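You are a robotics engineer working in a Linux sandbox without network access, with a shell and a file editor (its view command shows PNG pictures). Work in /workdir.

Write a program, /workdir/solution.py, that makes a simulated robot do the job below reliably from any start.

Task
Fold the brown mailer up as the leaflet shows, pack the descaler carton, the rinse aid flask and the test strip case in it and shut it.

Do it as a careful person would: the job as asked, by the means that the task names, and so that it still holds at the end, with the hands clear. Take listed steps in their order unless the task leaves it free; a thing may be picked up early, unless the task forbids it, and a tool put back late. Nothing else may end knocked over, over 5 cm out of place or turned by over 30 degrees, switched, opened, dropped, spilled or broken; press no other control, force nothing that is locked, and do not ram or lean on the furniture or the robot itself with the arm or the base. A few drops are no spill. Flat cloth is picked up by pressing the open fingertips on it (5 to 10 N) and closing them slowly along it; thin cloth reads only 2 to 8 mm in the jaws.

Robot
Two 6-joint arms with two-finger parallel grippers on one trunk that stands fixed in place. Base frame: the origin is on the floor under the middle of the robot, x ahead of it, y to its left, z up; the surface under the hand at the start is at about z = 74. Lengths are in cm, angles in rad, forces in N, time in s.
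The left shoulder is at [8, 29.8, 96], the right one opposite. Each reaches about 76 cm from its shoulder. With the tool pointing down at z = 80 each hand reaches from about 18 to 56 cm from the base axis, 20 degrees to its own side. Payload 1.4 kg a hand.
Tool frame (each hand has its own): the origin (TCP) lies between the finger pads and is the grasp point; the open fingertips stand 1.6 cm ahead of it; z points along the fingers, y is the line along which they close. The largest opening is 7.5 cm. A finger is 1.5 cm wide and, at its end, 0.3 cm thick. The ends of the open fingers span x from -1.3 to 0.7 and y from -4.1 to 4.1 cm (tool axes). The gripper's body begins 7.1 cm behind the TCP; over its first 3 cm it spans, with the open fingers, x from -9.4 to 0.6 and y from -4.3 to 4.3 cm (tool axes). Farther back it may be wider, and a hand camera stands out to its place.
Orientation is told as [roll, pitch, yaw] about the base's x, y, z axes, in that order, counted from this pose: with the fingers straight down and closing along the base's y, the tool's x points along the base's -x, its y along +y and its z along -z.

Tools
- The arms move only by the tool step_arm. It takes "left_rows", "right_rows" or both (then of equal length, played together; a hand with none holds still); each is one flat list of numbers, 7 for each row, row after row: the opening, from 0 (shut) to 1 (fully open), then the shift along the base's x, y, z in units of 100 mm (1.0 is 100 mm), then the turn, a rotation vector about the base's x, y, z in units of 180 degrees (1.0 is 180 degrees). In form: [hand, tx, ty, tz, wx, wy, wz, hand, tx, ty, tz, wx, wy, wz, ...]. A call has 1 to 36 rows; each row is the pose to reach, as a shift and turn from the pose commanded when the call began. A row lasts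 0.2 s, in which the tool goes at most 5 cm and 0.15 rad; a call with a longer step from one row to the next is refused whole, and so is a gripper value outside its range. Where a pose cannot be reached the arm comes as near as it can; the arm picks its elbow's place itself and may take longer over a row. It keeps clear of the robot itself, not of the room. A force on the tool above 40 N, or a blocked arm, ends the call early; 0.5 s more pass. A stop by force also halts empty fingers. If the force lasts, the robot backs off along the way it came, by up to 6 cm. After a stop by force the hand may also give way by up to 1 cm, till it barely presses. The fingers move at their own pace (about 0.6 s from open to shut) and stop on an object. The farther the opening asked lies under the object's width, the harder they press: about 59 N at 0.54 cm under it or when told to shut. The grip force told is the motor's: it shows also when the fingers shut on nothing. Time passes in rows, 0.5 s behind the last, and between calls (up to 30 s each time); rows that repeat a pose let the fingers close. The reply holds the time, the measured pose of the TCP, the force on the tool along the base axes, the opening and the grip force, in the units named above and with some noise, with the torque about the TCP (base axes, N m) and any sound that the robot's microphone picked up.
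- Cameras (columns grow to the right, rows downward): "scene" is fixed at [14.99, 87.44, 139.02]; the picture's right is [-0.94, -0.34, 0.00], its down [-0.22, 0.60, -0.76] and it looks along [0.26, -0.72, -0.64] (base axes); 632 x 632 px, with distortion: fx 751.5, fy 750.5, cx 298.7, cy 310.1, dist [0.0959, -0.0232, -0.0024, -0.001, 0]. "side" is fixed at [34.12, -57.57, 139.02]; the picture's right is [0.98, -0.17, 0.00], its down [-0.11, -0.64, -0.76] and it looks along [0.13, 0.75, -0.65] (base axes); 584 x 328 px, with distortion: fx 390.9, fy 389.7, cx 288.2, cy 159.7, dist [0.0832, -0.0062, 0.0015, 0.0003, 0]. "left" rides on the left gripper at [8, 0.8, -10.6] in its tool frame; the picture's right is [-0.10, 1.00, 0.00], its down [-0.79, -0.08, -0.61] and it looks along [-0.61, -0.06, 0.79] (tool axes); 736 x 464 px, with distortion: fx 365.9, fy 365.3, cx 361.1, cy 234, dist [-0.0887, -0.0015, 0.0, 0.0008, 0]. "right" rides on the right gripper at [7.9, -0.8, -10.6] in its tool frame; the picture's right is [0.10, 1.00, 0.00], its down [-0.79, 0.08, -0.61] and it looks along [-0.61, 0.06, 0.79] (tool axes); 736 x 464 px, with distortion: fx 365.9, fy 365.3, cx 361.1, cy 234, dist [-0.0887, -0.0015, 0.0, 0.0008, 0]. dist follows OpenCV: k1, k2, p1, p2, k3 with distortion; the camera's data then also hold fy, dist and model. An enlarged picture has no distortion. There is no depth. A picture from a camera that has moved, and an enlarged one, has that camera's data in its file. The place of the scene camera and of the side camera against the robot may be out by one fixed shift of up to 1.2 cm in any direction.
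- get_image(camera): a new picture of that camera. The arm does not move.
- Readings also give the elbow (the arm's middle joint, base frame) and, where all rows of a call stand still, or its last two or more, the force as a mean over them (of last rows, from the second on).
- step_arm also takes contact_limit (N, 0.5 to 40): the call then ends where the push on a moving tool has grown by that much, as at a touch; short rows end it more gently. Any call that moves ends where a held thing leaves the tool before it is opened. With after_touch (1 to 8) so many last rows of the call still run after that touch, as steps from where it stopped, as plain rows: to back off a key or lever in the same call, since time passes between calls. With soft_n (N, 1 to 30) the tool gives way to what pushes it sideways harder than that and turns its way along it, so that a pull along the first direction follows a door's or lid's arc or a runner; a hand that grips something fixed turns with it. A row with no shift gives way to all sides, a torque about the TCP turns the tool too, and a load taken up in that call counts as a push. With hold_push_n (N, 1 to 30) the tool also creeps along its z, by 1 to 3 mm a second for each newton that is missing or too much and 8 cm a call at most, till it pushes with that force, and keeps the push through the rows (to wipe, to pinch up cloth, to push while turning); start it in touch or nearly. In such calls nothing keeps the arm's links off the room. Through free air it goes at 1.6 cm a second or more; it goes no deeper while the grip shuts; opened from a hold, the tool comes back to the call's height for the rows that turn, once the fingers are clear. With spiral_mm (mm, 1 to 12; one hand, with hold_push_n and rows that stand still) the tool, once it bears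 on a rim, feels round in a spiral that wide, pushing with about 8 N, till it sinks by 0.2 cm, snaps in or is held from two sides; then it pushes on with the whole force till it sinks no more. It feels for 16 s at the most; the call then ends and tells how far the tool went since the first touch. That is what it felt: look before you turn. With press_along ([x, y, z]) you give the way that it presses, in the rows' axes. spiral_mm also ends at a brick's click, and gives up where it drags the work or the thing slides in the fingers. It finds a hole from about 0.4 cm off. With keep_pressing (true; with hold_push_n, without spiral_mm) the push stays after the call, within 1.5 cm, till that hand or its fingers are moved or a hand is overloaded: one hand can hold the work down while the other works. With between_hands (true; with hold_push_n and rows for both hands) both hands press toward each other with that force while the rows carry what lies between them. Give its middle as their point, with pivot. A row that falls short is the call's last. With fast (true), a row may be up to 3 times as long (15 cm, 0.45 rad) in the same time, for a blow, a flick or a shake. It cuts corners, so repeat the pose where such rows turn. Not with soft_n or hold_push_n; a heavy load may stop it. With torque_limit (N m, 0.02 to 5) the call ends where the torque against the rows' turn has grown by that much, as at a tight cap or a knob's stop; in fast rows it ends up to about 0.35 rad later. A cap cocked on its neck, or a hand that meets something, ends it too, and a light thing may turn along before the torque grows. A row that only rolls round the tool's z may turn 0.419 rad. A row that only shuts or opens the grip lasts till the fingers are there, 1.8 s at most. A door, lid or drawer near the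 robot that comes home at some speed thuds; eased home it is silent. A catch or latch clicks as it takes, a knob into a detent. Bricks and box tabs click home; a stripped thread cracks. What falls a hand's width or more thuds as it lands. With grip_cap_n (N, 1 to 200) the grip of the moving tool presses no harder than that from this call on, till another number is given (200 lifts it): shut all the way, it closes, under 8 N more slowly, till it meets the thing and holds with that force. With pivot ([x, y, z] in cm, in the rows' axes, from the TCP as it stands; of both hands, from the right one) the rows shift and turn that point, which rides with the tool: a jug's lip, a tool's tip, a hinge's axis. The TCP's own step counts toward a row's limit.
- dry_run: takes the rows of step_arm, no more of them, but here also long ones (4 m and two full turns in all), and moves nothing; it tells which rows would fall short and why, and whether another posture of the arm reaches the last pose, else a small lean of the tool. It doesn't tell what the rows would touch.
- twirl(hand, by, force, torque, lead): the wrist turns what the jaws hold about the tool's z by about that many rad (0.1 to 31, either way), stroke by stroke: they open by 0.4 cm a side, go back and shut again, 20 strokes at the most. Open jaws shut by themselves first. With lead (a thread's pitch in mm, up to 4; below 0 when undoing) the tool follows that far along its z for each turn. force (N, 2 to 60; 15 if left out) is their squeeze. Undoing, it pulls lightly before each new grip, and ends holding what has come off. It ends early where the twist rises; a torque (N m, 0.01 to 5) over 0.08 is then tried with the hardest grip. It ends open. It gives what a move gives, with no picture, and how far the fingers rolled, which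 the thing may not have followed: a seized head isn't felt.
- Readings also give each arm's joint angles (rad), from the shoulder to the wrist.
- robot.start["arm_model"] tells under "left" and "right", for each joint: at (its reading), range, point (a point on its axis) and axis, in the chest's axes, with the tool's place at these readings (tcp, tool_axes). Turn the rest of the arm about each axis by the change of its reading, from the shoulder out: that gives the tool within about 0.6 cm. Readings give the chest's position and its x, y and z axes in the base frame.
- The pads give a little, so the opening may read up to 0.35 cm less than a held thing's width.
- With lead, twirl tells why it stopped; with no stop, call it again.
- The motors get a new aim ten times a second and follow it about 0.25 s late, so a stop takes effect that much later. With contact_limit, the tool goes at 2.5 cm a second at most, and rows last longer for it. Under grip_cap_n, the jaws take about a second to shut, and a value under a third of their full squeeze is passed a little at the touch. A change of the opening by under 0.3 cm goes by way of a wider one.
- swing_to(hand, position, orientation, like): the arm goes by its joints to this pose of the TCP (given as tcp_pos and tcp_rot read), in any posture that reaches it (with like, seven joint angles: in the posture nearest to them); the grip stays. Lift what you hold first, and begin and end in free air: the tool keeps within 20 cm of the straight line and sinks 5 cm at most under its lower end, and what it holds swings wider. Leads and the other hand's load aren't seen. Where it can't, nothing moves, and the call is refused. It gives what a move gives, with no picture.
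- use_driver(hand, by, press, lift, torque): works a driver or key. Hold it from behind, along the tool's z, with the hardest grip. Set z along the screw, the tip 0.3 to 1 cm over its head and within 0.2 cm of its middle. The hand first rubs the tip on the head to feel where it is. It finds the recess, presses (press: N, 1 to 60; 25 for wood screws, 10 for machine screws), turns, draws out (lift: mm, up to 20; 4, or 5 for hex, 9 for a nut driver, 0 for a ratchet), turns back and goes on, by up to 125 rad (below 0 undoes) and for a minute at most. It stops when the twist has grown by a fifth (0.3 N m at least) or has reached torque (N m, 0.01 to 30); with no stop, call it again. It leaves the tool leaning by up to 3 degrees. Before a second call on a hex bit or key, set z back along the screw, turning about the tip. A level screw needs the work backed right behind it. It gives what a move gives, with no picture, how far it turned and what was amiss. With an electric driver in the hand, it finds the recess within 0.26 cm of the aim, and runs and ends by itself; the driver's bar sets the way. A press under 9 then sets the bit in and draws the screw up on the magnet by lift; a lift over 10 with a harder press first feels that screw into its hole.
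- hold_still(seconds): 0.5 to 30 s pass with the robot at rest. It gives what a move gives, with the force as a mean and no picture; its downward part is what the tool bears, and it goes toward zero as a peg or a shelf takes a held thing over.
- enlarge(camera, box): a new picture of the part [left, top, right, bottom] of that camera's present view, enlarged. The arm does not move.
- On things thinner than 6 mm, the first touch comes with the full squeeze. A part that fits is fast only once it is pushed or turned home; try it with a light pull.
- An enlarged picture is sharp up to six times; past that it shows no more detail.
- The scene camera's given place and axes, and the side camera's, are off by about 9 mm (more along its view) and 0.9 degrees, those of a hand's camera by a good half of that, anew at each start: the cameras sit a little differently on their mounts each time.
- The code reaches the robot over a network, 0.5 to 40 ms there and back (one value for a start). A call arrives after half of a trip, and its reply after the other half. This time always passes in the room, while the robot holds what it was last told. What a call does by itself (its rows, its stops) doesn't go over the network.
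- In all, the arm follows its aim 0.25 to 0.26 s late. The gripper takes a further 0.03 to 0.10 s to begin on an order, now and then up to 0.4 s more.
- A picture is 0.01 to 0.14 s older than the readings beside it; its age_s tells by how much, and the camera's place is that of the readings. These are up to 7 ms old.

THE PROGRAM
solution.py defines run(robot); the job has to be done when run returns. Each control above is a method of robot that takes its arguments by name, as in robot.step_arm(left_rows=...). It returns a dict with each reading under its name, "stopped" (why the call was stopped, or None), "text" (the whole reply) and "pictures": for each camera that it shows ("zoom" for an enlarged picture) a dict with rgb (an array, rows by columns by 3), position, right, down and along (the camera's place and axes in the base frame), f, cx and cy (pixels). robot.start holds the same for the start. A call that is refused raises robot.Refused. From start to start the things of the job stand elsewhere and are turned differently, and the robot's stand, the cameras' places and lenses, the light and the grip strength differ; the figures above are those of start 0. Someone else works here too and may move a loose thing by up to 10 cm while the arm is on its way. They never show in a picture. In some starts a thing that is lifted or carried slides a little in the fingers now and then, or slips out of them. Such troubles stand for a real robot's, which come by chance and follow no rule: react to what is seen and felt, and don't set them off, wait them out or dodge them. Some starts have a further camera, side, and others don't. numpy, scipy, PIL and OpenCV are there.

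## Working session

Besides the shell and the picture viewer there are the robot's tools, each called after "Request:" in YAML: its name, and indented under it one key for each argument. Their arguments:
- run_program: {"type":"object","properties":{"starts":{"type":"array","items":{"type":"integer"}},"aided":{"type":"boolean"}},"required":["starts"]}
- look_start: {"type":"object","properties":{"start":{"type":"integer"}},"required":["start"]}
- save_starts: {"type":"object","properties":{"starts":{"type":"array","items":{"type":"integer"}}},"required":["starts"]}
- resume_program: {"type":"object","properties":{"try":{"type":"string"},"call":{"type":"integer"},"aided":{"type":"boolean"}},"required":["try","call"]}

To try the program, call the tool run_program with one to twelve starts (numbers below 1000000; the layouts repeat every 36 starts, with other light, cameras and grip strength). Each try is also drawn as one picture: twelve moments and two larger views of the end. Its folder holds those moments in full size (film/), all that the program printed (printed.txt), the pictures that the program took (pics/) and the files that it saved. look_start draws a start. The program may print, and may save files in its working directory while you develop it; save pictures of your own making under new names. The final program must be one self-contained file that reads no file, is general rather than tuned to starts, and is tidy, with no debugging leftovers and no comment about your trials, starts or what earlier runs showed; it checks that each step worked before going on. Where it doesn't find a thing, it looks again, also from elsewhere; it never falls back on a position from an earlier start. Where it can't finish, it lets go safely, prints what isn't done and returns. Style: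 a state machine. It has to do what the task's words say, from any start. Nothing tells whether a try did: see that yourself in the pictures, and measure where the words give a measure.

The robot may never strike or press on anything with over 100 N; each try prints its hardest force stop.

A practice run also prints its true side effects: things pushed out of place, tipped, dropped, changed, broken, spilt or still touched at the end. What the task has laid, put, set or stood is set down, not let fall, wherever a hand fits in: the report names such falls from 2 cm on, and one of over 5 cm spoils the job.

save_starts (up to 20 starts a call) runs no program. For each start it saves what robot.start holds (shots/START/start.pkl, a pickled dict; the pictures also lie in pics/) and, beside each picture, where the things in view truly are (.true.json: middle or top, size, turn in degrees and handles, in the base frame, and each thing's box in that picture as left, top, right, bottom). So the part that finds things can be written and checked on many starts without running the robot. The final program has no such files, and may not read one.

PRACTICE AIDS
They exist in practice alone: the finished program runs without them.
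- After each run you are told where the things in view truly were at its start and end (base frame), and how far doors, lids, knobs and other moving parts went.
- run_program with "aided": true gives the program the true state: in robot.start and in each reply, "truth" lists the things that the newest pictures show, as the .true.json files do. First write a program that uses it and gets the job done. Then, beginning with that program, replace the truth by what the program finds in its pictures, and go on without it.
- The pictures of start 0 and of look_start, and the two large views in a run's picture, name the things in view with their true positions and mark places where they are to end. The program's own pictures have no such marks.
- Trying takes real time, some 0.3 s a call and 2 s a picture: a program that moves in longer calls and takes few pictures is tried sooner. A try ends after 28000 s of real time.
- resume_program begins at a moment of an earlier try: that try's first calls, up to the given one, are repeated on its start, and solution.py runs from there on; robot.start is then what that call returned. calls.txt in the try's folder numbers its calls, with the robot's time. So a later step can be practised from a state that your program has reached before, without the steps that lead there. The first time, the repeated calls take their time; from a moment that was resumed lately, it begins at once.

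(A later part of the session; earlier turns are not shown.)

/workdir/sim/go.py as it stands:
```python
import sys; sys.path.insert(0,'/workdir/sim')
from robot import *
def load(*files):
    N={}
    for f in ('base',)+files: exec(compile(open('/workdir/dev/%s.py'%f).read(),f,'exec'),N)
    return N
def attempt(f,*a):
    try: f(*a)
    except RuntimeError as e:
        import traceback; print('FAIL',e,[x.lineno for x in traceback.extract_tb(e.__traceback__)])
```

```bash
cd /workdir; cat dev/ld.py dev/draw.py dev/mont.py dev/tap.py dev/mk.py; cat sim/run; ls runs | tail -3; ls runs/056* | head -30; ls shots/0; cat shots/0/pics/000_scene.true.json | head -60
```

```text
"""loads the src files into one namespace"""
import glob,os,sys,pickle,json,time
import numpy as np
np.set_printoptions(precision=2,suppress=True,linewidth=170)
def src(*extra,upto='z'):
    N={'__name__':'solution'}
    for f in sorted(glob.glob('/workdir/src/*.py')):
        if os.path.basename(f)[0]<=upto: exec(compile(open(f).read(),f,'exec'),N)
    for f in extra: exec(compile(open('/workdir/dev/%s.py'%f).read(),f,'exec'),N)
    return N
def start(n): return pickle.load(open('/workdir/shots/%d/start.pkl'%n,'rb'))
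def overlay(view,mailer=None,fit=None,gain=1.0):
    L=view.light; c=view.chroma; r=L+(c[...,0]+c[...,1])/3
    im=np.clip((np.exp(np.dstack([r-c[...,0],r-c[...,1],r]))-12)*gain,0,255).astype(np.uint8)
    im[~view.inside]=0; e=cv2.Canny((view.clear*255).astype(np.uint8),50,100)>0; im[e]=(255,128,0)
    if fit is not None: mailer=fit.mailer()
    if mailer is not None:
        E=Edges(view,mailer)
        if len(E.panel):
            off,hi=peaks(E.strength(view,3),3); ok=(hi>0.15)&(abs(off)<2)
            for p,o,f in zip(E.pixels,ok,E.free): cv2.circle(im,tuple((p*16).astype(int)),18,((0,255,0) if f else (255,255,0)) if o else (0,0,255),-1,16,4)
    return im
def label(im,t): cv2.putText(im,t,(5,22),0,0.7,(0,255,255),2); return im
import cv2,numpy as np,sys
def mont(files,cols,w,out,rot=False,label=True):
    ims=[]
    for f in files:
        im=cv2.imread(f) if isinstance(f,str) else f
        if rot: im=im[::-1,::-1].copy()
        im=cv2.resize(im,(w,int(im.shape[0]*w/im.shape[1])),interpolation=cv2.INTER_AREA if w<im.shape[1] else cv2.INTER_CUBIC)
        if label and isinstance(f,str): cv2.putText(im,f.split('/')[-1][:-4],(4,16),0,0.5,(0,255,255),1)
        ims.append(im)
    rows=[]
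    for r in range(0,len(ims),cols):
        g=ims[r:r+cols]; h=max(i.shape[0] for i in g)
        g=[np.pad(i,((0,h-i.shape[0]),(0,0),(0,0))) for i in g]
        g+=[np.zeros((h,w,3),np.uint8)]*(cols-len(g))
        rows.append(np.hstack(g))
    cv2.imwrite(out,np.vstack(rows))
if __name__=='__main__':
    a=sys.argv[1:]
    rot=a[0]=='-r'
    if rot:a=a[1:]
    mont(a[3:],int(a[0]),int(a[1]),a[2],rot)
class Tap:
    """dev: counts calls, saves and restores checkpoints"""
    def __init__(s,robot): s._r=robot; s.n=0; s.start=robot.start; s.Refused=robot.Refused
    def __getattr__(s,k):
        f=getattr(s._r,k)
        def call(**kw): s.n+=1; return f(**kw)
        return call
def checkpoint(s,name):
    if not isinstance(s.robot,Tap): return
    G={k:v for k,v in s.G.__dict__.items() if k not in('robot','r','log','truth')}; J={k:v for k,v in s.__dict__.items() if k not in('robot','G','F')}
    pickle.dump(dict(n=s.robot.n,t=s.G.r['t'],G=G,J=J,F=(s.F.c,s.F.yaw),name=name),open('cp_%s.pkl'%name,'wb'))
def begin(robot):
    import base64
    s=Job(Tap(robot))
    if STATE:
        d=pickle.loads(base64.b64decode(STATE)); s.G.__dict__.update(d['G']); s.__dict__.update(d['J']); s.robot.n+=d['n']; s.F=Frame(*d['F'])
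        print('resumed',d['name'],d['t'],s.G.r['t'])
    else: s.G.off={'left':A(-0.49,-0.5,0.67,-0.31,-0.21,-0.12)*D,'right':A(-0.6,-0.52,0.48,-0.13,-0.97,0.41)*D}
    return s
import sys,glob,base64,pickle
src=''.join(open('/workdir/dev/%s.py'%f).read() for f in sys.argv[1].split()+['tap']); st=''
if len(sys.argv)>2:
    f,=glob.glob('/workdir/runs/%s*/cp_%s.pkl'%(sys.argv[2],sys.argv[3])); b=open(f,'rb').read(); st=base64.b64encode(b).decode(); d=pickle.loads(b)
    print(f.split('/')[-2],'call',d['n'],'t',d['t'],[l for l in open(f.rsplit('/',1)[0]+'/calls.txt') if l.startswith('%d '%d['n'])])
open('/workdir/solution.py','w').write(src+'STATE=%r\n'%st)
#!/bin/bash
cd /workdir; PYTHONPATH=/workdir/sim:/workdir/dev:$PYTHONPATH OMP_NUM_THREADS=1 OPENBLAS_NUM_THREADS=1 exec python3 "$@"
054_start20
055_start20
056_start20
calls.txt
cp_shut.pkl
film
film.png
pics
printed.txt
solution.py
pics
start.pkl
{"time_s": 0.0, "things": [{"name": "brown mailer", "centre": [40.9, 17.5, 74.1], "size": [19.6, 10.8, 0.3], "yaw": 122.0, "tilt": 0, "foot_top_z": [74.0, 74.3], "box": [244, 266, 359, 376]}, {"name": "descaler carton", "centre": [32.3, -14.8, 74.9], "size": [8.5, 5.0, 1.8], "yaw": 130.0, "tilt": 0, "foot_top_z": [74.0, 75.8], "box": [395, 178, 449, 220]}, {"name": "brown mailer inside", "top": [40.5, 17.3, 74.3], "size": [15.2, 8.1], "yaw": 122.0}, {"name": "rinse aid flask", "centre": [35.6, 48.7, 75.0], "size": [9.1, 4.6, 2.0], "yaw": -142.0, "tilt": 0, "foot_top_z": [74.0, 76.0], "box": [184, 491, 283, 555]}, {"name": "test strip case", "centre": [57.8, -12.6, 74.8], "size": [7.6, 4.4, 1.6], "yaw": -137.0, "tilt": 0, "foot_top_z": [74.0, 75.6], "box": [238, 161, 290, 190]}, {"name": "brown mailer left lid wing", "centre": [32.0, -1.3, 74.1], "handles": [[32.6, -4.1, 74.1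]], "moves": "turns", "axis": [-0.85, -0.53, 0.0], "pivot": [30.8, 0.9, 74.1], "now": 0.0, "shut_open": [90.0, 0.0], "box": [371, 234, 436, 264]}, {"name": "brown mailer tuck flap", "centre": [18.9, 3.8, 74.1], "handles": [[17.0, 2.6, 74.1]], "moves": "turns", "axis": [-0.53, 0.85, 0.0], "pivot": [21.6, 5.4, 74.1], "now": -0.0, "shut_open": [90.0, 0.0], "box": [443, 254, 507, 335]}, {"name": "brown mailer right back ear", "centre": [27.2, 23.0, 74.1], "handles": [[26.5, 24.7, 74.1]], "moves": "turns", "axis": [0.85, 0.53, 0.0], "pivot": [28.3, 20.8, 74.1], "now": 0.0, "shut_open": [90.0, 0.0], "box": [359, 352, 415, 390]}, {"name": "brown mailer right outer wall", "centre": [33.8, 28.8, 74.1], "moves": "turns", "axis": [0.85, 0.53, 0.0], "pivot": [35.6, 25.8, 74.1], "now": -0.0, "shut_open": [90.0, 0.0], "box": [269, 362, 375, 420]}, {"name": "brown mailer right wall top", "centre": [31.8, 32.0, 74.1], "moves": "turns", "axis": [0.85, 0.53, 0.0], "pivot": [32.0, 31.7, 74.1], "now": 0.0, "shut_open": [90.0, 0.0], "box": [283, 404, 373, 422]}, {"name": "brown mailer lid", "centre": [26.0, 8.2, 74.1], "moves": "turns", "axis": [-0.53, 0.85, 0.0], "pivot": [30.4, 11.0, 74.1], "now": -0.0, "shut_open": [90.0, 0.0], "box": [370, 256, 491, 349]}, {"name": "brown mailer right inner wall", "centre": [29.8, 35.1, 74.1], "handles": [[28.4, 37.4, 74.1]], "moves": "turns", "axis": [0.85, 0.53, 0.0], "pivot": [31.6, 32.3, 74.1], "now": 0.0, "shut_open": [90.0, 0.0], "box": [284, 408, 388, 472]}, {"name": "brown mailer left back ear", "centre": [39.8, 2.8, 74.1], "handles": [[41.1, 1.5, 74.1]], "moves": "turns", "axis": [-0.85, -0.53, 0.0], "pivot": [38.3, 4.7, 74.1], "now": 0.0, "shut_open": [90.0, 0.0], "box": [316, 243, 367, 267]}, {"name": "brown mailer right lid wing", "centre": [20.0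, 17.8, 74.1], "handles": [[17.8, 19.5, 74.1]], "moves": "turns", "axis": [0.85, 0.53, 0.0], "pivot": [21.5, 15.7, 74.1], "now": 0.0, "shut_open": [90.0, 0.0], "box": [412, 338, 488, 378]}, {"name": "brown mailer right front ear", "centre": [41.9, 32.2, 74.1], "handles": [[40.6, 33.5, 74.1]], "moves": "turns", "axis": [0.85, 0.53, 0.0], "pivot": [43.4, 30.3, 74.1], "now": -0.0, "shut_open": [90.0, 0.0], "box": [212, 373, 273, 412]}, {"name": "brown mailer back wall", "centre": [33.3, 12.8, 74.1], "moves": "turns", "axis": [-0.53, 0.85, 0.0], "pivot": [36.3, 14.6, 74.1], "now": -0.0, "shut_open": [90.0, 0.0], "box": [321, 261, 412, 362]}]}
```

```bash
cd /workdir; cat sim/robot.py; cat sim/lay.py; cat sim/t9.py | head -60
```

```text
import sys,os; sys.path.insert(0,os.path.dirname(__file__))
import numpy as np, mujoco, cv2, pickle, copy
from model import *
import importlib.util
K={}; exec(open('/workdir/dev/base.py').read(),K)
ik,fk,jac,rot,rvec,to_rpy,LO,HI=[K[n] for n in 'ik fk jac rot rvec to_rpy LO HI'.split()]
HANDS=('left','right'); KP=np.array([80,80,80,10,10,10.])
class Refused(Exception): pass
class Sim:
    Refused=Refused
    def __init__(s,c=(40,0),yaw=-90,items={},edge=22,seed=None,err=0,stiff=1,**kw):
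        s.m=mujoco.MjModel.from_xml_string(xml(c,yaw,items,edge,**kw)); s.d=mujoco.MjData(s.m); m=s.m; s.items=list(items)
        s.names=[n for n in PAN if n!='base']; s.jid=np.array([m.joint(n.replace(' ','_')).id for n in s.names]); s.ja=m.jnt_qposadr[s.jid]
        m.jnt_stiffness[s.jid]*=stiff
        s.rest=np.zeros(len(s.jid)); s.ref=s.rest.copy(); s.exc=s.rest+10.6*D; s.Mp=m.jnt_stiffness[s.jid]*0.8
        s.qa={h:np.array([m.joint(h+str(i)).qposadr[0] for i in range(6)]) for h in HANDS}; s.ca={h:m.actuator(h+'0').id for h in HANDS}
        rng=np.random.default_rng(seed); s.off={h:err*rng.normal(size=6)*np.array([.25,.25,.25,.4,.4,2])*D for h in HANDS}
        s.cmd={}; s.g={h:1. for h in HANDS}; s.gnow={h:1. for h in HANDS}; s.qt={}
        for h,p in (('left',(29,27,100)),('right',(29,-27,100))):
            s.cmd[h]=(np.array(p,float),K['DOWN']); q=ik(h,*s.cmd[h]); s.d.qpos[s.qa[h]]=q+s.off[h]; s.qt[h]=q; s.d.ctrl[s.ca[h]:s.ca[h]+7]=[*(q+s.off[h]),0.0375]
            for k in (1,-1): s.d.joint('%s_f%d'%(h,k)).qpos=0.0375
        s.frames=[]; s.hits={}; s.sounds=[]; s.calls=0; s.maxf=0; s.every=0; s.tnext=0
        mujoco.mj_forward(m,s.d); s.start=s.reply(None); s.start['pictures']={}
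    def set_angles(s,a):
        for n,v in a.items():
            v,r=v if isinstance(v,tuple) else (v,v); i=s.names.index(n); s.d.qpos[s.ja[i]]=v*D; s.rest[i]=s.ref[i]=r*D; s.exc[i]=max(abs(r)/0.595,10.6)*D
        s.m.qpos_spring[s.ja]=s.rest; mujoco.mj_forward(s.m,s.d); s.start=s.reply(None); s.start['pictures']={}
    def crease(s,dt):
        q=s.d.qpos[s.ja]; r=s.rest; up=q>r
        neg=np.minimum(s.ref,0); s.exc=np.maximum(s.exc,np.where(up,q-neg,-q)); s.m.jnt_stiffness[s.jid]=s.Mp/(0.47*s.exc+5*D)
        a=neg+0.53*(q-neg-np.where(neg<0,2.5,10)*D); b=np.minimum(neg+0.595*(q-neg),q-7*D)
        rn=np.where(up,np.maximum(r,np.minimum(a,q)),r); rn=np.where(up&(rn<b),rn+(b-rn)*dt/5.5,rn)
        s.ref=np.where((rn>r)&(s.ref>=0),rn,s.ref)
        top=np.maximum(s.ref,0); lo=top-0.53*np.maximum(top-q-np.where(s.ref>10*D,2.5,9)*D,0)
        s.rest=np.where(~up,np.minimum(rn,lo),rn); s.ref=np.where((s.rest<-12*D)&(s.rest<s.ref),s.rest,s.ref); s.m.qpos_spring[s.ja]=s.rest
        for k in HANDS:
            e=s.m.equality(k+'_latch').id
            if not s.d.eq_active[e] and np.linalg.norm(s.d.site(k+'_a').xpos-s.d.site(k+'_b').xpos)<0.002: s.d.eq_active[e]=1; s.sounds.append('click')
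    def q(s,h): return s.d.qpos[s.qa[h]]-s.off[h]
    def wrench(s,h):
        tau=s.d.actuator_force[s.ca[h]:s.ca[h]+6]-s.m.dof_damping[s.qa[h]]*s.d.qvel[s.qa[h]]; J=jac(h,s.q(h)); J[:3]/=100
        return -np.linalg.lstsq(J.T,tau,rcond=1e-3)[0]
    def advance(s,T,q1=None):
        n=int(round(T/0.01)); q0=dict(s.qt)
        for i in range(n):
            for h in HANDS:
                if q1 and h in q1: s.qt[h]=q0[h]+(q1[h]-q0[h])*(i+1)/n
                c=s.d.ctrl[s.ca[h]:s.ca[h]+6]; c+=(s.qt[h]+s.off[h]-c)*0.08
                s.gnow[h]+=np.clip(s.g[h]-s.gnow[h],-1/60,1/60); s.d.ctrl[s.ca[h]+6]=max(0.0004,0.0375*s.gnow[h])
            mujoco.mj_step(s.m,s.d,5); s.crease(0.01)
        s.note()
        if s.every and s.d.time>=s.tnext: s.tnext=s.d.time+s.every; s.snap()
    def note(s):
        f=np.zeros(6)
        for i,c in enumerate(s.d.contact):
            a,b=s.m.geom(c.geom1).name,s.m.geom(c.geom2).name
            ra,rb=[x.split('_')[-1].rstrip('-1') in ('mid','tail','plate','cam','stalk','cyl','j4','j5','fore','upper','tip') for x in (a,b)]
            if not(ra or rb): continue
            if rb and not ra: a,b=b,a
            mujoco.mj_contactForce(s.m,s.d,i,f)
            if f[0]>0.1 and (ra and rb or 'tip' not in a):
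                e=s.hits.setdefault((a,b),[s.d.time,s.d.time,0]); e[1]=s.d.time; e[2]=max(e[2],f[0])
    def report(s):
        if s.hits: print('   hits:','; '.join('%s/%s t%.0f-%.0f %.1fN'%(*k,*v) for k,v in s.hits.items()))
        s.hits={}
    def truth(s):
        b=s.d.body('base'); R=b.xmat.reshape(3,3)
        out=[dict(name='brown mailer',centre=[round(float(x),1) for x in b.xpos*100],yaw=round(float(np.arctan2(R[1,0],R[0,0])/D)),tilt=round(float(np.arccos(min(1,R[2,2]))/D)))]
        out+=[dict(name='brown mailer '+n,now=round(float(s.d.qpos[a]/D),1)) for n,a in zip(s.names,s.ja)]
        for n in s.items:
            b=s.d.body(n.replace(' ','_')); R=b.xmat.reshape(3,3); out.append(dict(name=n,centre=[round(float(x),1) for x in b.xpos*100],yaw=round(float(np.arctan2(R[1,0],R[0,0])/D)),tilt=round(float(np.arccos(min(1,R[2,2]))/D))))
        return out
    def reply(s,stopped,text=''):
        r=dict(t=round(s.d.time,1),stopped=stopped,text=text+''.join('\nsound: '+x for x in s.sounds),truth=s.truth(),pictures={}); s.sounds=[]; r['text']='t:'+r['text']
        for h in HANDS:
            q=s.q(h); p,R=fk(h,q); w=s.wrench(h)
            r.update({h+'_tcp_pos':list(p.round(2)),h+'_tcp_rot':list(to_rpy(R).round(3)),h+'_force':list(w[:3].round(1)),h+'_torque':list(w[3:].round(2)),h+'_joint angles':list(np.insert(q,2,0).round(3)),
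              h+'_gripper_width':round(float(200*s.d.joint(h+'_f1').qpos[0]),2),h+'_gripper_force':round(max(0,float(-s.d.actuator_force[s.ca[h]+6]/2)),1)})
        return r
    def step_arm(s,left_rows=None,right_rows=None,grip_cap_n=None,**kw):
        rows={h:np.reshape(r,(-1,7)) for h,r in (('left',left_rows),('right',right_rows)) if r is not None}; c0=dict(s.cmd); s.calls+=1; stopped=None; text=''
        for h,r in rows.items():
            if len(r)>36: raise Refused('rows')
            d=np.diff(np.vstack([np.zeros(7),r]),axis=0)
            if np.linalg.norm(d[:,1:4],axis=1).max()>0.5: raise Refused('step too long')
            Rs=[np.eye(3)]+[rot(x[4:]*np.pi) for x in r]
            if max(np.linalg.norm(rvec(b@a.T)) for a,b in zip(Rs,Rs[1:]))>0.151: raise Refused('turn too long')
            if grip_cap_n: s.m.actuator_forcerange[s.ca[h]+6]=(-2*min(59,grip_cap_n),118)
        for i in range(len(next(iter(rows.values())))):
            q1={}
            for h,r in rows.items():
                s.cmd[h]=(c0[h][0]+10*r[i,1:4],rot(r[i,4:]*np.pi)@c0[h][1]); s.g[h]=r[i,0]; q=ik(h,*s.cmd[h])
                if q is None or (q<LO-1e-3).any() or (q>HI+1e-3).any(): text='\nrow out of reach'
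                else: q1[h]=q
            s.advance(0.2,q1)
            f=max(np.linalg.norm(s.wrench(h)[:3]) for h in rows); s.maxf=max(s.maxf,f)
            if f>40: stopped='force'; text='\nforce stop'
            if text:
                for h in rows: s.qt[h]=s.q(h); s.cmd[h]=fk(h,s.qt[h])
                break
        s.advance(0.5)
        return s.reply(stopped,text)
    def hold_still(s,seconds):
        for i in range(int(np.ceil(seconds/0.5))): s.advance(0.5)
        return s.reply(None)
    def get_image(s,camera): return dict(truth=s.truth(),pictures={camera:None})
    def snap(s,tag=''): s.frames.append((s.d.geom_xpos.copy(),s.d.geom_xmat.copy(),'%s t%.1f'%(tag,s.d.time),s.d.body('base').xpos.copy(),s.d.body('base').xmat.copy()))
    def save(s): return pickle.dumps({k:v for k,v in s.__dict__.items() if k not in('frames','faces')})
    def load(s,b): s.__dict__.update(pickle.loads(b)); s.frames=[]
    def hulls(s):
        m=s.m; s.faces=[]
        for i in range(m.ngeom):
            t=m.geom_type[i]; z=m.geom_size[i]
            if t==7: a=m.mesh_vertadr[m.geom_dataid[i]]; v=m.mesh_vert[a:a+m.mesh_vertnum[m.geom_dataid[i]]].astype(float)
            elif t==6: v=np.array([[a,b,c] for a in(-1,1) for b in(-1,1) for c in(-1,1)])*z
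            else: v=np.array([[z[0]*np.cos(a),z[0]*np.sin(a),c*z[1]] for a in np.arange(10)*np.pi/5 for c in(-1,1)])
            H=ConvexHull(v); F=[]
            for e in np.unique(H.equations.round(4),axis=0):
                p=v[abs(v@e[:3]+e[3])<1.5e-4]
                if len(p)<3: continue
                c=p.mean(0); u=p[0]-c; w=np.cross(e[:3],u); F.append((p[np.argsort(np.arctan2((p-c)@w,(p-c)@u))],e[:3]))
            s.faces.append(F)
    def draw(s,fr,az,el,span=44,W=400,H=300,at=(0,0,8),yaw=None):
        """orthographic; az=0 looks from the box's front"""
        if not hasattr(s,'faces'): s.hulls()
        X,M,tag,bp,bm=fr; y=np.arctan2(bm[3],bm[0]) if yaw is None else yaw*D; B=rot([0,0,y]); c=np.array([bp[0],bp[1],.74])+B@np.array(at)/100
        R=rot([0,0,y+az*D])@rot([-el*D,0,0]); E=np.c_[R[:,0],-R[:,2],R[:,1]]; k=W/span*100
        im=np.full((H,W,3),235,np.uint8); Z=np.full((H,W),9.,np.float32); U,Vv=np.meshgrid(np.arange(W,dtype=np.float32),np.arange(H,dtype=np.float32))
        for i,F in enumerate(s.faces):
            G=M[i].reshape(3,3)
            if s.m.geom(i).name.endswith(('upper','fore','table')): continue
            for p,n in F:
                n=E.T@G@n
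                if n[2]>-0.02: continue
                q=(p@G.T+X[i]-c)@E; uv=q[:,:2]*k+(W/2,H/2); a=np.maximum(np.floor(uv.min(0)).astype(int),0); b=np.minimum(np.ceil(uv.max(0)).astype(int)+1,(W,H))
                if (b<=a).any(): continue
                mk=np.zeros((b[1]-a[1],b[0]-a[0]),np.uint8); P=((uv-a)*16).round().astype(np.int32); cv2.fillConvexPoly(mk,P,1,8,4); cv2.polylines(mk,[P],True,2,1,8,4)
                sl=np.s_[a[1]:b[1],a[0]:b[0]]; z=np.clip(q[0,2]-(n[0]*(U[sl]-uv[0,0])+n[1]*(Vv[sl]-uv[0,1]))/k/n[2],q[:,2].min(),q[:,2].max())
                ok=(mk>0)&(z<Z[sl]+2e-4); Z[sl][ok]=z[ok]; col=s.m.geom_rgba[i,2::-1]*255*(0.75+0.45*(n@[-.35,-.6,-.7]))
                im[sl][ok]=np.clip(col,0,255); im[sl][ok&(mk==2)]=np.clip(col*0.55,0,255)
        cv2.putText(im,tag,(3,13),0,0.45,(0,0,200),1); return im
    def film(s,out,views=((25,30),),cols=4,n=None,**kw):
        fr=s.frames
        if n and len(fr)>n: fr=[fr[int(round(i))] for i in np.linspace(0,len(fr)-1,n)]
        ims=[s.draw(f,*v,**kw) for f in fr for v in views]; ims+=[ims[0]*0]*(-len(ims)%cols)
        cv2.imwrite(out,np.vstack([np.hstack(ims[i:i+cols]) for i in range(0,len(ims),cols)]))
import json,glob,pickle,numpy as np
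def layout(n):
    T={}
    for f in glob.glob('/workdir/shots/%d/pics/*.true.json'%n):
        for t in json.load(open(f))['things']: T[t['name']]=t
    return T
if __name__=='__main__':
  for n in range(36):
    T=layout(n); st=pickle.load(open('/workdir/shots/%d/start.pkl'%n,'rb'))
    f=lambda k:('(%4.0f,%4.0f,%4.0f)'%(*T[k]['centre'][:2],T[k]['yaw'])) if k in T else '       -        '
    print('%2d'%n,*[f(k) for k in ('brown mailer','descaler carton','test strip case','rinse aid flask')],np.round(st['pictures']['scene']['position']).astype(int),np.round(st['pictures']['side']['position']).astype(int) if 'side' in st['pictures'] else '')
from go import *
import time
N=load('p5','f1',*sys.argv[1:]); N['checkpoint']=lambda *a:0
def built(c=(39.6,0),yaw=-90,**k):
    import model; model.ITEMS['descaler carton']=((8.5,5,1.8),0.15,'.9 .4 .1 1'); S=Sim(c,yaw,{'descaler carton':(c[0],c[1],yaw)},**k); a={'front wall':(86,84),'back wall':(90,86),'lid':-83,'right lid wing':95,'left lid wing':102}
    for h in HANDS: a.update({h+' front ear':90,h+' back ear':90,h+' outer wall':(90,53),h+' wall top':(90,58),h+' inner wall':(90,65)})
    S.d.body('descaler_carton'); S.d.qpos[S.m.jnt_qposadr[S.m.body('descaler_carton').jntadr[0]]+2]+=0.0032
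    S.set_angles(a); S.d.eq_active[[S.m.equality(h+'_latch').id for h in HANDS]]=1; return S
S=built(); t=time.time(); s=N['Job'](S); s.note(); attempt(N['work'],s); print(time.time()-t); S.film('view/s.png',views=((-80,12),),cols=6,n=30,W=260,H=220,span=42,at=(0,2,11))
```

```bash
cd /workdir; ls runs/056_start20/pics | head; head -5 runs/056_start20/calls.txt; tail -3 runs/056_start20/calls.txt; cat runs/056_start20/printed.txt | tail -20; cat sim/model.py; cat sim/go.py
```

```text
554_zoom.json
554_zoom.png
555_side.json
555_side.png
556_zoom.json
556_zoom.png
559_side.json
559_side.png
560_zoom.json
560_zoom.png
1 0.8 s step_arm
2 2.1 s step_arm
3 2.8 s step_arm
4 4.5 s step_arm
5 9.4 s step_arm
534 822.9 s enlarge
535 823.0 s get_image
536 823.0 s enlarge
resumed entered 766.4 766.4
heel      t770 [34.4, -14.4, 74.1] -93.0 0 L76 K97 FW84 lw102 rw92 e [ 1.1 -0.2  0.2] F [-4.  1.  2.]
off       t771 [33.8, -14.6, 74.1] -93.0 0 L85 K93 FW84 lw102 rw92 e [ 0.5 -0.7  0.8] F [ 1. -1.  4.]
clear     t773 [33.1, -15.7, 74.1] -107.0 0 L91 K88 FW84 lw102 rw92 e [-0.2  0.1  1. ] F [1. 1. 2.]
down 10   t775 [31.4, -18.8, 74.1] -108.0 0 L93 K86 FW84 lw102 rw92 e [0.4 0.5 0.7] F [-5.  0.  6.]
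down 13   t776 [31.4, -18.8, 74.1] -108.0 0 L93 K86 FW84 lw102 rw92 e [0.5 0.5 0.3] F [-0. -4. 20.]
down 20   t777 [31.4, -18.8, 74.1] -108.0 0 L93 K86 FW84 lw102 rw92 e [0.4 0.5 0.5] F [-2. -3. 24.]
held      t788 [31.4, -18.8, 74.1] -108.0 0 L93 K86 FW84 lw102 rw92 e [0.4 0.5 0.5] F [-2. -2. 24.]
up 0.0    t789 [31.4, -18.8, 74.1] -108.0 0 L93 K86 FW84 lw102 rw92 e [0.3 0.3 0.2] F [-2. -3.  8.]
up 0.5    t790 [31.4, -18.9, 74.1] -108.0 0 L93 K86 FW84 lw102 rw92 e [-0.3  0.3  0.6] F [-2.  0. -1.]
up 1.0    t791 [31.4, -18.9, 74.1] -108.0 0 L93 K86 FW84 lw102 rw92 e [-0.5  0.4  0.4] F [-1. -0. -0.]
up 2.0    t792 [31.4, -18.9, 74.1] -108.0 0 L93 K86 FW84 lw102 rw92 e [-0.2  0.3  0.4] F [-1. -1. -3.]
up 4.0    t792 [31.4, -18.9, 74.1] -108.0 0 L93 K86 FW84 lw102 rw92 e [-0.2  0.2  0.2] F [ 0. -0. -0.]
up 8.0    t794 [31.4, -18.9, 74.1] -108.0 0 L93 K86 FW84 lw102 rw92 e [-0.4  0.3  0.3] F [ 0.  0. -1.]
shut      t802 [31.4, -18.9, 74.1] -108.0 0 L93 K86 FW84 lw102 rw92 e [-0.9  0.6  0.2] F [-1. -1. -0.]
later     t823 [31.4, -18.9, 74.1] -108.0 0 L93 K86 FW84 lw102 rw92 e [-0.9  0.5 -0.1] F [ 1.  1. -2.]
"""own offline model of the cell (design aid only)"""
import numpy as np, mujoco
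from scipy.spatial import ConvexHull
from scipy.spatial.transform import Rotation as Ro
D=np.pi/180
T=0.15
def mir(p): return [(-x,y) for x,y in p]
def flip(p): return [(x,-y) for x,y in p]
def sym(p): return p+mir(p)[::-1]
EAR=[(9.49,5.68),(14.2,5.68),(14.62,6.08),(14.62,10.5),(12.1,11.95),(9.49,12.18)]
WING=[(8.72,12.57),(9.9,12.7),(11.0,13.1),(12.9,14.6),(14.7,16.85),(14.72,19.9),(8.72,22.05)]
# name: parent, pivot(x,y), axis(x,y), outline, crease length
PAN={'base':(None,(0,0),None,sym([(9.82,-5.39),(9.82,5.39)]),0),
 'front wall':('base',(0,-5.39),(-1,0),sym([(9.49,-12.3),(9.49,-5.39)]),19),
 'back wall':('base',(0,5.39),(1,0),sym([(9.49,5.39),(9.49,12.3)]),19),
 'lid':('back wall',(0,12.3),(1,0),sym([(8.72,12.3),(8.72,22.76)]),17.4),
 'tuck flap':('lid',(0,22.76),(1,0),sym([(8.35,22.76),(8.35,26.6),(7.6,28.3),(5.9,29.0)]),16.7)}
for nm,s in (('right',1),('left',-1)):
    f=(lambda p:p) if s>0 else mir
    PAN[nm+' front ear']=('front wall',(s*9.49,0),(0,-s),f(flip(EAR)),6.4)
    PAN[nm+' back ear']=('back wall',(s*9.49,0),(0,-s),f(EAR),6.4)
    PAN[nm+' lid wing']=('lid',(s*8.72,0),(0,-s),f(WING),9.5)
    PAN[nm+' outer wall']=('base',(s*9.82,0),(0,-s),f([(9.82,-5.5),(16.73,-5.5),(16.73,5.5),(9.82,5.5)]),10.8)
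    PAN[nm+' wall top']=(nm+' outer wall',(s*16.73,0),(0,-s),f([(16.73,-5.13),(17.41,-5.13),(17.41,5.13),(16.73,5.13)]),10.3)
    PAN[nm+' inner wall']=(nm+' wall top',(s*17.41,0),(0,-s),f([(17.41,-5.13),(24.12,-4.82),(24.12,4.82),(17.41,5.13)]),10.3)
ITEMS={'descaler carton':((8.5,5,1.8),0.05,'.9 .4 .1 1'),'rinse aid flask':((9.1,4.6,2),0.06,'.1 .25 .8 1'),'test strip case':((7.6,4.4,1.6),0.03,'.05 .55 .5 1')}
V=lambda a:' '.join('%.6g'%x for x in np.ravel(a))
C=lambda *a:V(np.array(a,float)/100)
TIP=[(0.6,0,1.6),(-0.6,0,1.6),(0.6,0.3,1.6),(-0.6,0.3,1.6),(-1.75,0,0.3),(-1.75,0.35,0.3),(0.6,0,-1.15),(0.6,0.88,-1.15),(-1,0.88,-1.15),(-3.05,0,-1.15),(-3.05,0.45,-1.15)]
MID=[(0.6,0,-1.15),(0.6,0.88,-1.15),(-1,0.88,-1.15),(-3.05,0,-1.15),(-3.05,0.45,-1.15),(-4.9,0,-3.2),(-4.9,0.7,-3.2),(0.6,2.85,-5.3),(-2,2.85,-5.3),(0.6,0,-6.8),(0.6,2.6,-6.8),(-5,0,-6.8),(-5,2,-6.8)]
TAIL=[(-4.9,0,-3.2),(-4.9,0.7,-3.2),(-6.35,0,-4.2),(-9.5,0,-5.25),(-9.5,0.8,-5.25),(-9.5,0,-6.8),(-9.5,1,-6.8),(-4.9,0,-6.8),(-4.9,2,-6.8)]
def xml(c,yaw,items,edge=22,mu_f=0.55,mu_c=0.5):
    asset=[]; 
    def panel(n):
        par,pv,ax,out,L=PAN[n]; p0=PAN[par][1] if par else (0,0); k=n.replace(' ','_')
        asset.append('<mesh name="%s" vertex="%s"/>'%(k,C(*[(x-pv[0],y-pv[1],z) for x,y in out for z in (-T,T)])))
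        s='<body name="%s" '%k
        if par: s+='pos="%s"><joint name="%s" axis="%d %d 0" range="%d %d" damping="%g" armature="1e-4" stiffness="%g" solreflimit="0.004 1" solimplimit="0.99 0.999 0.001"/>'%(C(pv[0]-p0[0],pv[1]-p0[1],0),k,*ax,-140,172,L*3e-4,L*0.02)
        else: s+='pos="%s" euler="0 0 %g"><joint name="base" type="free" armature="0.0005" damping="0.001"/>'%(C(c[0],c[1],74.15),yaw)
        s+='<geom name="%s" type="mesh" mesh="%s" density="170" friction="%g" rgba=".76 .6 .4 1"/>'%(k,k,mu_c)
        return s+''.join(panel(m) for m in PAN if PAN[m][0]==n)+'</body>'
    blank=panel('base'); arms=''; act=''; eq=''
    for i,(nm,P) in enumerate((('tip',TIP),('mid',MID),('tail',TAIL))):
        for s in (1,-1): asset.append('<mesh name="%s%d" vertex="%s"/>'%(nm,s,C(*[(x,s*y,z) for x,y,z in P])))
    for h,sg,ct,ca in (('left',1,2,5),('right',-1,4,3)):
        g='priority="1" solimp="0.97 0.998 0.0004" contype="%d" conaffinity="%d" rgba="%s" friction="%g"'%(ct,ca,'.25 .25 .3 1' if sg>0 else '.32 .25 .25 1',mu_f)
        J=lambda i,ax,fr,kd:'<joint name="%s%d" axis="%s" frictionloss="%g" damping="%g" armature="0.03" solreffriction="0.004 1" solimpfriction="0.999 0.9999 0.001"/>'%(h,i,V(ax),fr,kd)
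        I=lambda m:'<inertial pos="0 0 0" mass="%g" diaginertia="%s"/>'%(m,V([m*2e-3]*3))
        fing=''.join('<body name="%s_f%d" gravcomp="1"><joint name="%s_f%d" type="slide" axis="0 %d 0" range="0 0.0375" damping="60" armature="0.5"/>%s%s</body>'%(h,s,h,s,s,I(0.05),''.join('<geom name="%s_%s%d" type="mesh" mesh="%s%d" condim="4" %s/>'%(h,n,s,n,s,g) for n in ('tip','mid','tail'))) for s in (1,-1))
        arms+=f'''<body pos="{C(6,30*sg,96)}" gravcomp="1">{J(0,(0,0,-sg),.35,5)}{I(.5)}
<body pos="{C(2,0,0)}" gravcomp="1">{J(1,(0,1,0),1.8,5)}{I(1)}<geom name="{h}_upper" type="capsule" fromto="{C(0,0,0,0,0,26.4)}" size=".035" {g}/>
<body pos="{C(0,0,26.4)}" gravcomp="1">{J(2,(0,1,0),1.26,5)}{I(1)}<geom name="{h}_fore" type="capsule" fromto="{C(-6,0,5,-6,0,24.5)}" size=".032" {g}/>
<body pos="{C(-6,0,24.5)}" gravcomp="1">{J(3,(0,1,0),.16,1.5)}{I(.5)}<geom name="{h}_j4" type="cylinder" fromto="{C(0,-3.5,0,0,3.5,0)}" size=".031" {g}/>
<body pos="{C(0,0,7.4)}" euler="0 180 0" gravcomp="1"><geom name="{h}_j5" type="cylinder" fromto="{C(2,0,0,7.5,0,0)}" size=".029" {g}/>{I(.3)}
<body euler="{-sg*90} 0 0" gravcomp="1">{J(4,(sg,0,0),.1,1.5)}{I(.3)}
<body euler="0 180 0" gravcomp="1">{J(5,(0,0,-sg),.1,1.5)}{I(.4)}<geom name="{h}_cyl" type="cylinder" fromto="{C(0,0,-3,0,0,8)}" size=".0295" {g}/>
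<body name="{h}_tcp" pos="{C(4.4,0,16.63)}" gravcomp="1">{I(.1)}<geom name="{h}_plate" type="box" pos="{C(-4.4,0,-7.85)}" size="{C(5,4.3,.75)}" {g}/>
<geom name="{h}_cam" type="box" pos="{C(8.7,.8*sg,-11.5)}" euler="0 -37.6 0" size="{C(1.2,1.2,1.2)}" {g}/><geom name="{h}_stalk" type="capsule" fromto="{C(-2,0,-13,7.5,.8*sg,-13)}" size=".009" {g}/>{fing}</body></body></body></body></body></body></body></body>'''
        for i,k in enumerate((80,80,80,10,10,10)): act+='<position name="%s%d" joint="%s%d" kp="%g" forcerange="-28 28"/>'%(h,i,h,i,k)
        act+='<position name="%s_g" joint="%s_f1" kp="80000" forcerange="-90 118"/>'%(h,h)
        eq+='<joint joint1="%s_f1" joint2="%s_f-1" solref="0.004 1" solimp="0.99 0.999 0.001"/>'%(h,h)
    its=''.join('<body name="%s" pos="%s" euler="0 0 %g"><freejoint/><geom name="%s" type="box" size="%s" mass="%g" friction="0.5" rgba="%s"/></body>'%(n.replace(' ','_'),C(x,y,74+ITEMS[n][0][2]/2),a,n.replace(' ','_'),C(*np.array(ITEMS[n][0])/2),ITEMS[n][1],ITEMS[n][2]) for n,(x,y,a) in items.items())
    ex=''.join('<exclude body1="%s_outer_wall" body2="%s_inner_wall"/>'%(s,s) for s in ('left','right'))
    ex+=''.join('<exclude body1="%s_%s" body2="%s"/>'%(s,a,b) for s in ('left','right') for a,b in (('inner_wall','base'),))
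    for s in ('left','right'):
        k=1 if s=='right' else -1
        eq+='<connect name="%s_latch" site1="%s_a" site2="%s_b" active="false" solref="0.01 1"/>'%(s,s,s)
        blank=blank.replace('<geom name="%s_inner_wall"'%s,'<site name="%s_a" pos="%s"/><geom name="%s_inner_wall"'%(s,C(k*6.8,0,0),s)).replace('<geom name="base"','<site name="%s_b" pos="%s"/><geom name="base"'%(s,C(k*9.14,0,0.11)))
    return f'''<mujoco><compiler angle="degree"/><option timestep="0.002" integrator="implicitfast" cone="elliptic" impratio="20"><flag multiccd="enable"/></option>
<default><geom solref="0.008 1.2" solimp="0.98 0.995 0.001" conaffinity="7"/></default><asset>{''.join(asset)}</asset>
<worldbody><geom name="look" type="box" contype="0" conaffinity="0" pos="{C(edge+40,0,72)}" size="{C(40,70,2)}" rgba=".45 .46 .48 1"/><geom name="table" type="plane" pos="0 0 .74" size="1 1 1" friction="{mu_c}"/>{arms}{blank}{its}</worldbody>
<contact>{ex}</contact><equality>{eq}</equality><actuator>{act}</actuator></mujoco>'''
import sys; sys.path.insert(0,'/workdir/sim')
from robot import *
def load(*files):
    N={}
    for f in ('base',)+files: exec(compile(open('/workdir/dev/%s.py'%f).read(),f,'exec'),N)
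    return N
def attempt(f,*a):
    try: f(*a)
    except RuntimeError as e:
        import traceback; print('FAIL',e,[x.lineno for x in traceback.extract_tb(e.__traceback__)])
```

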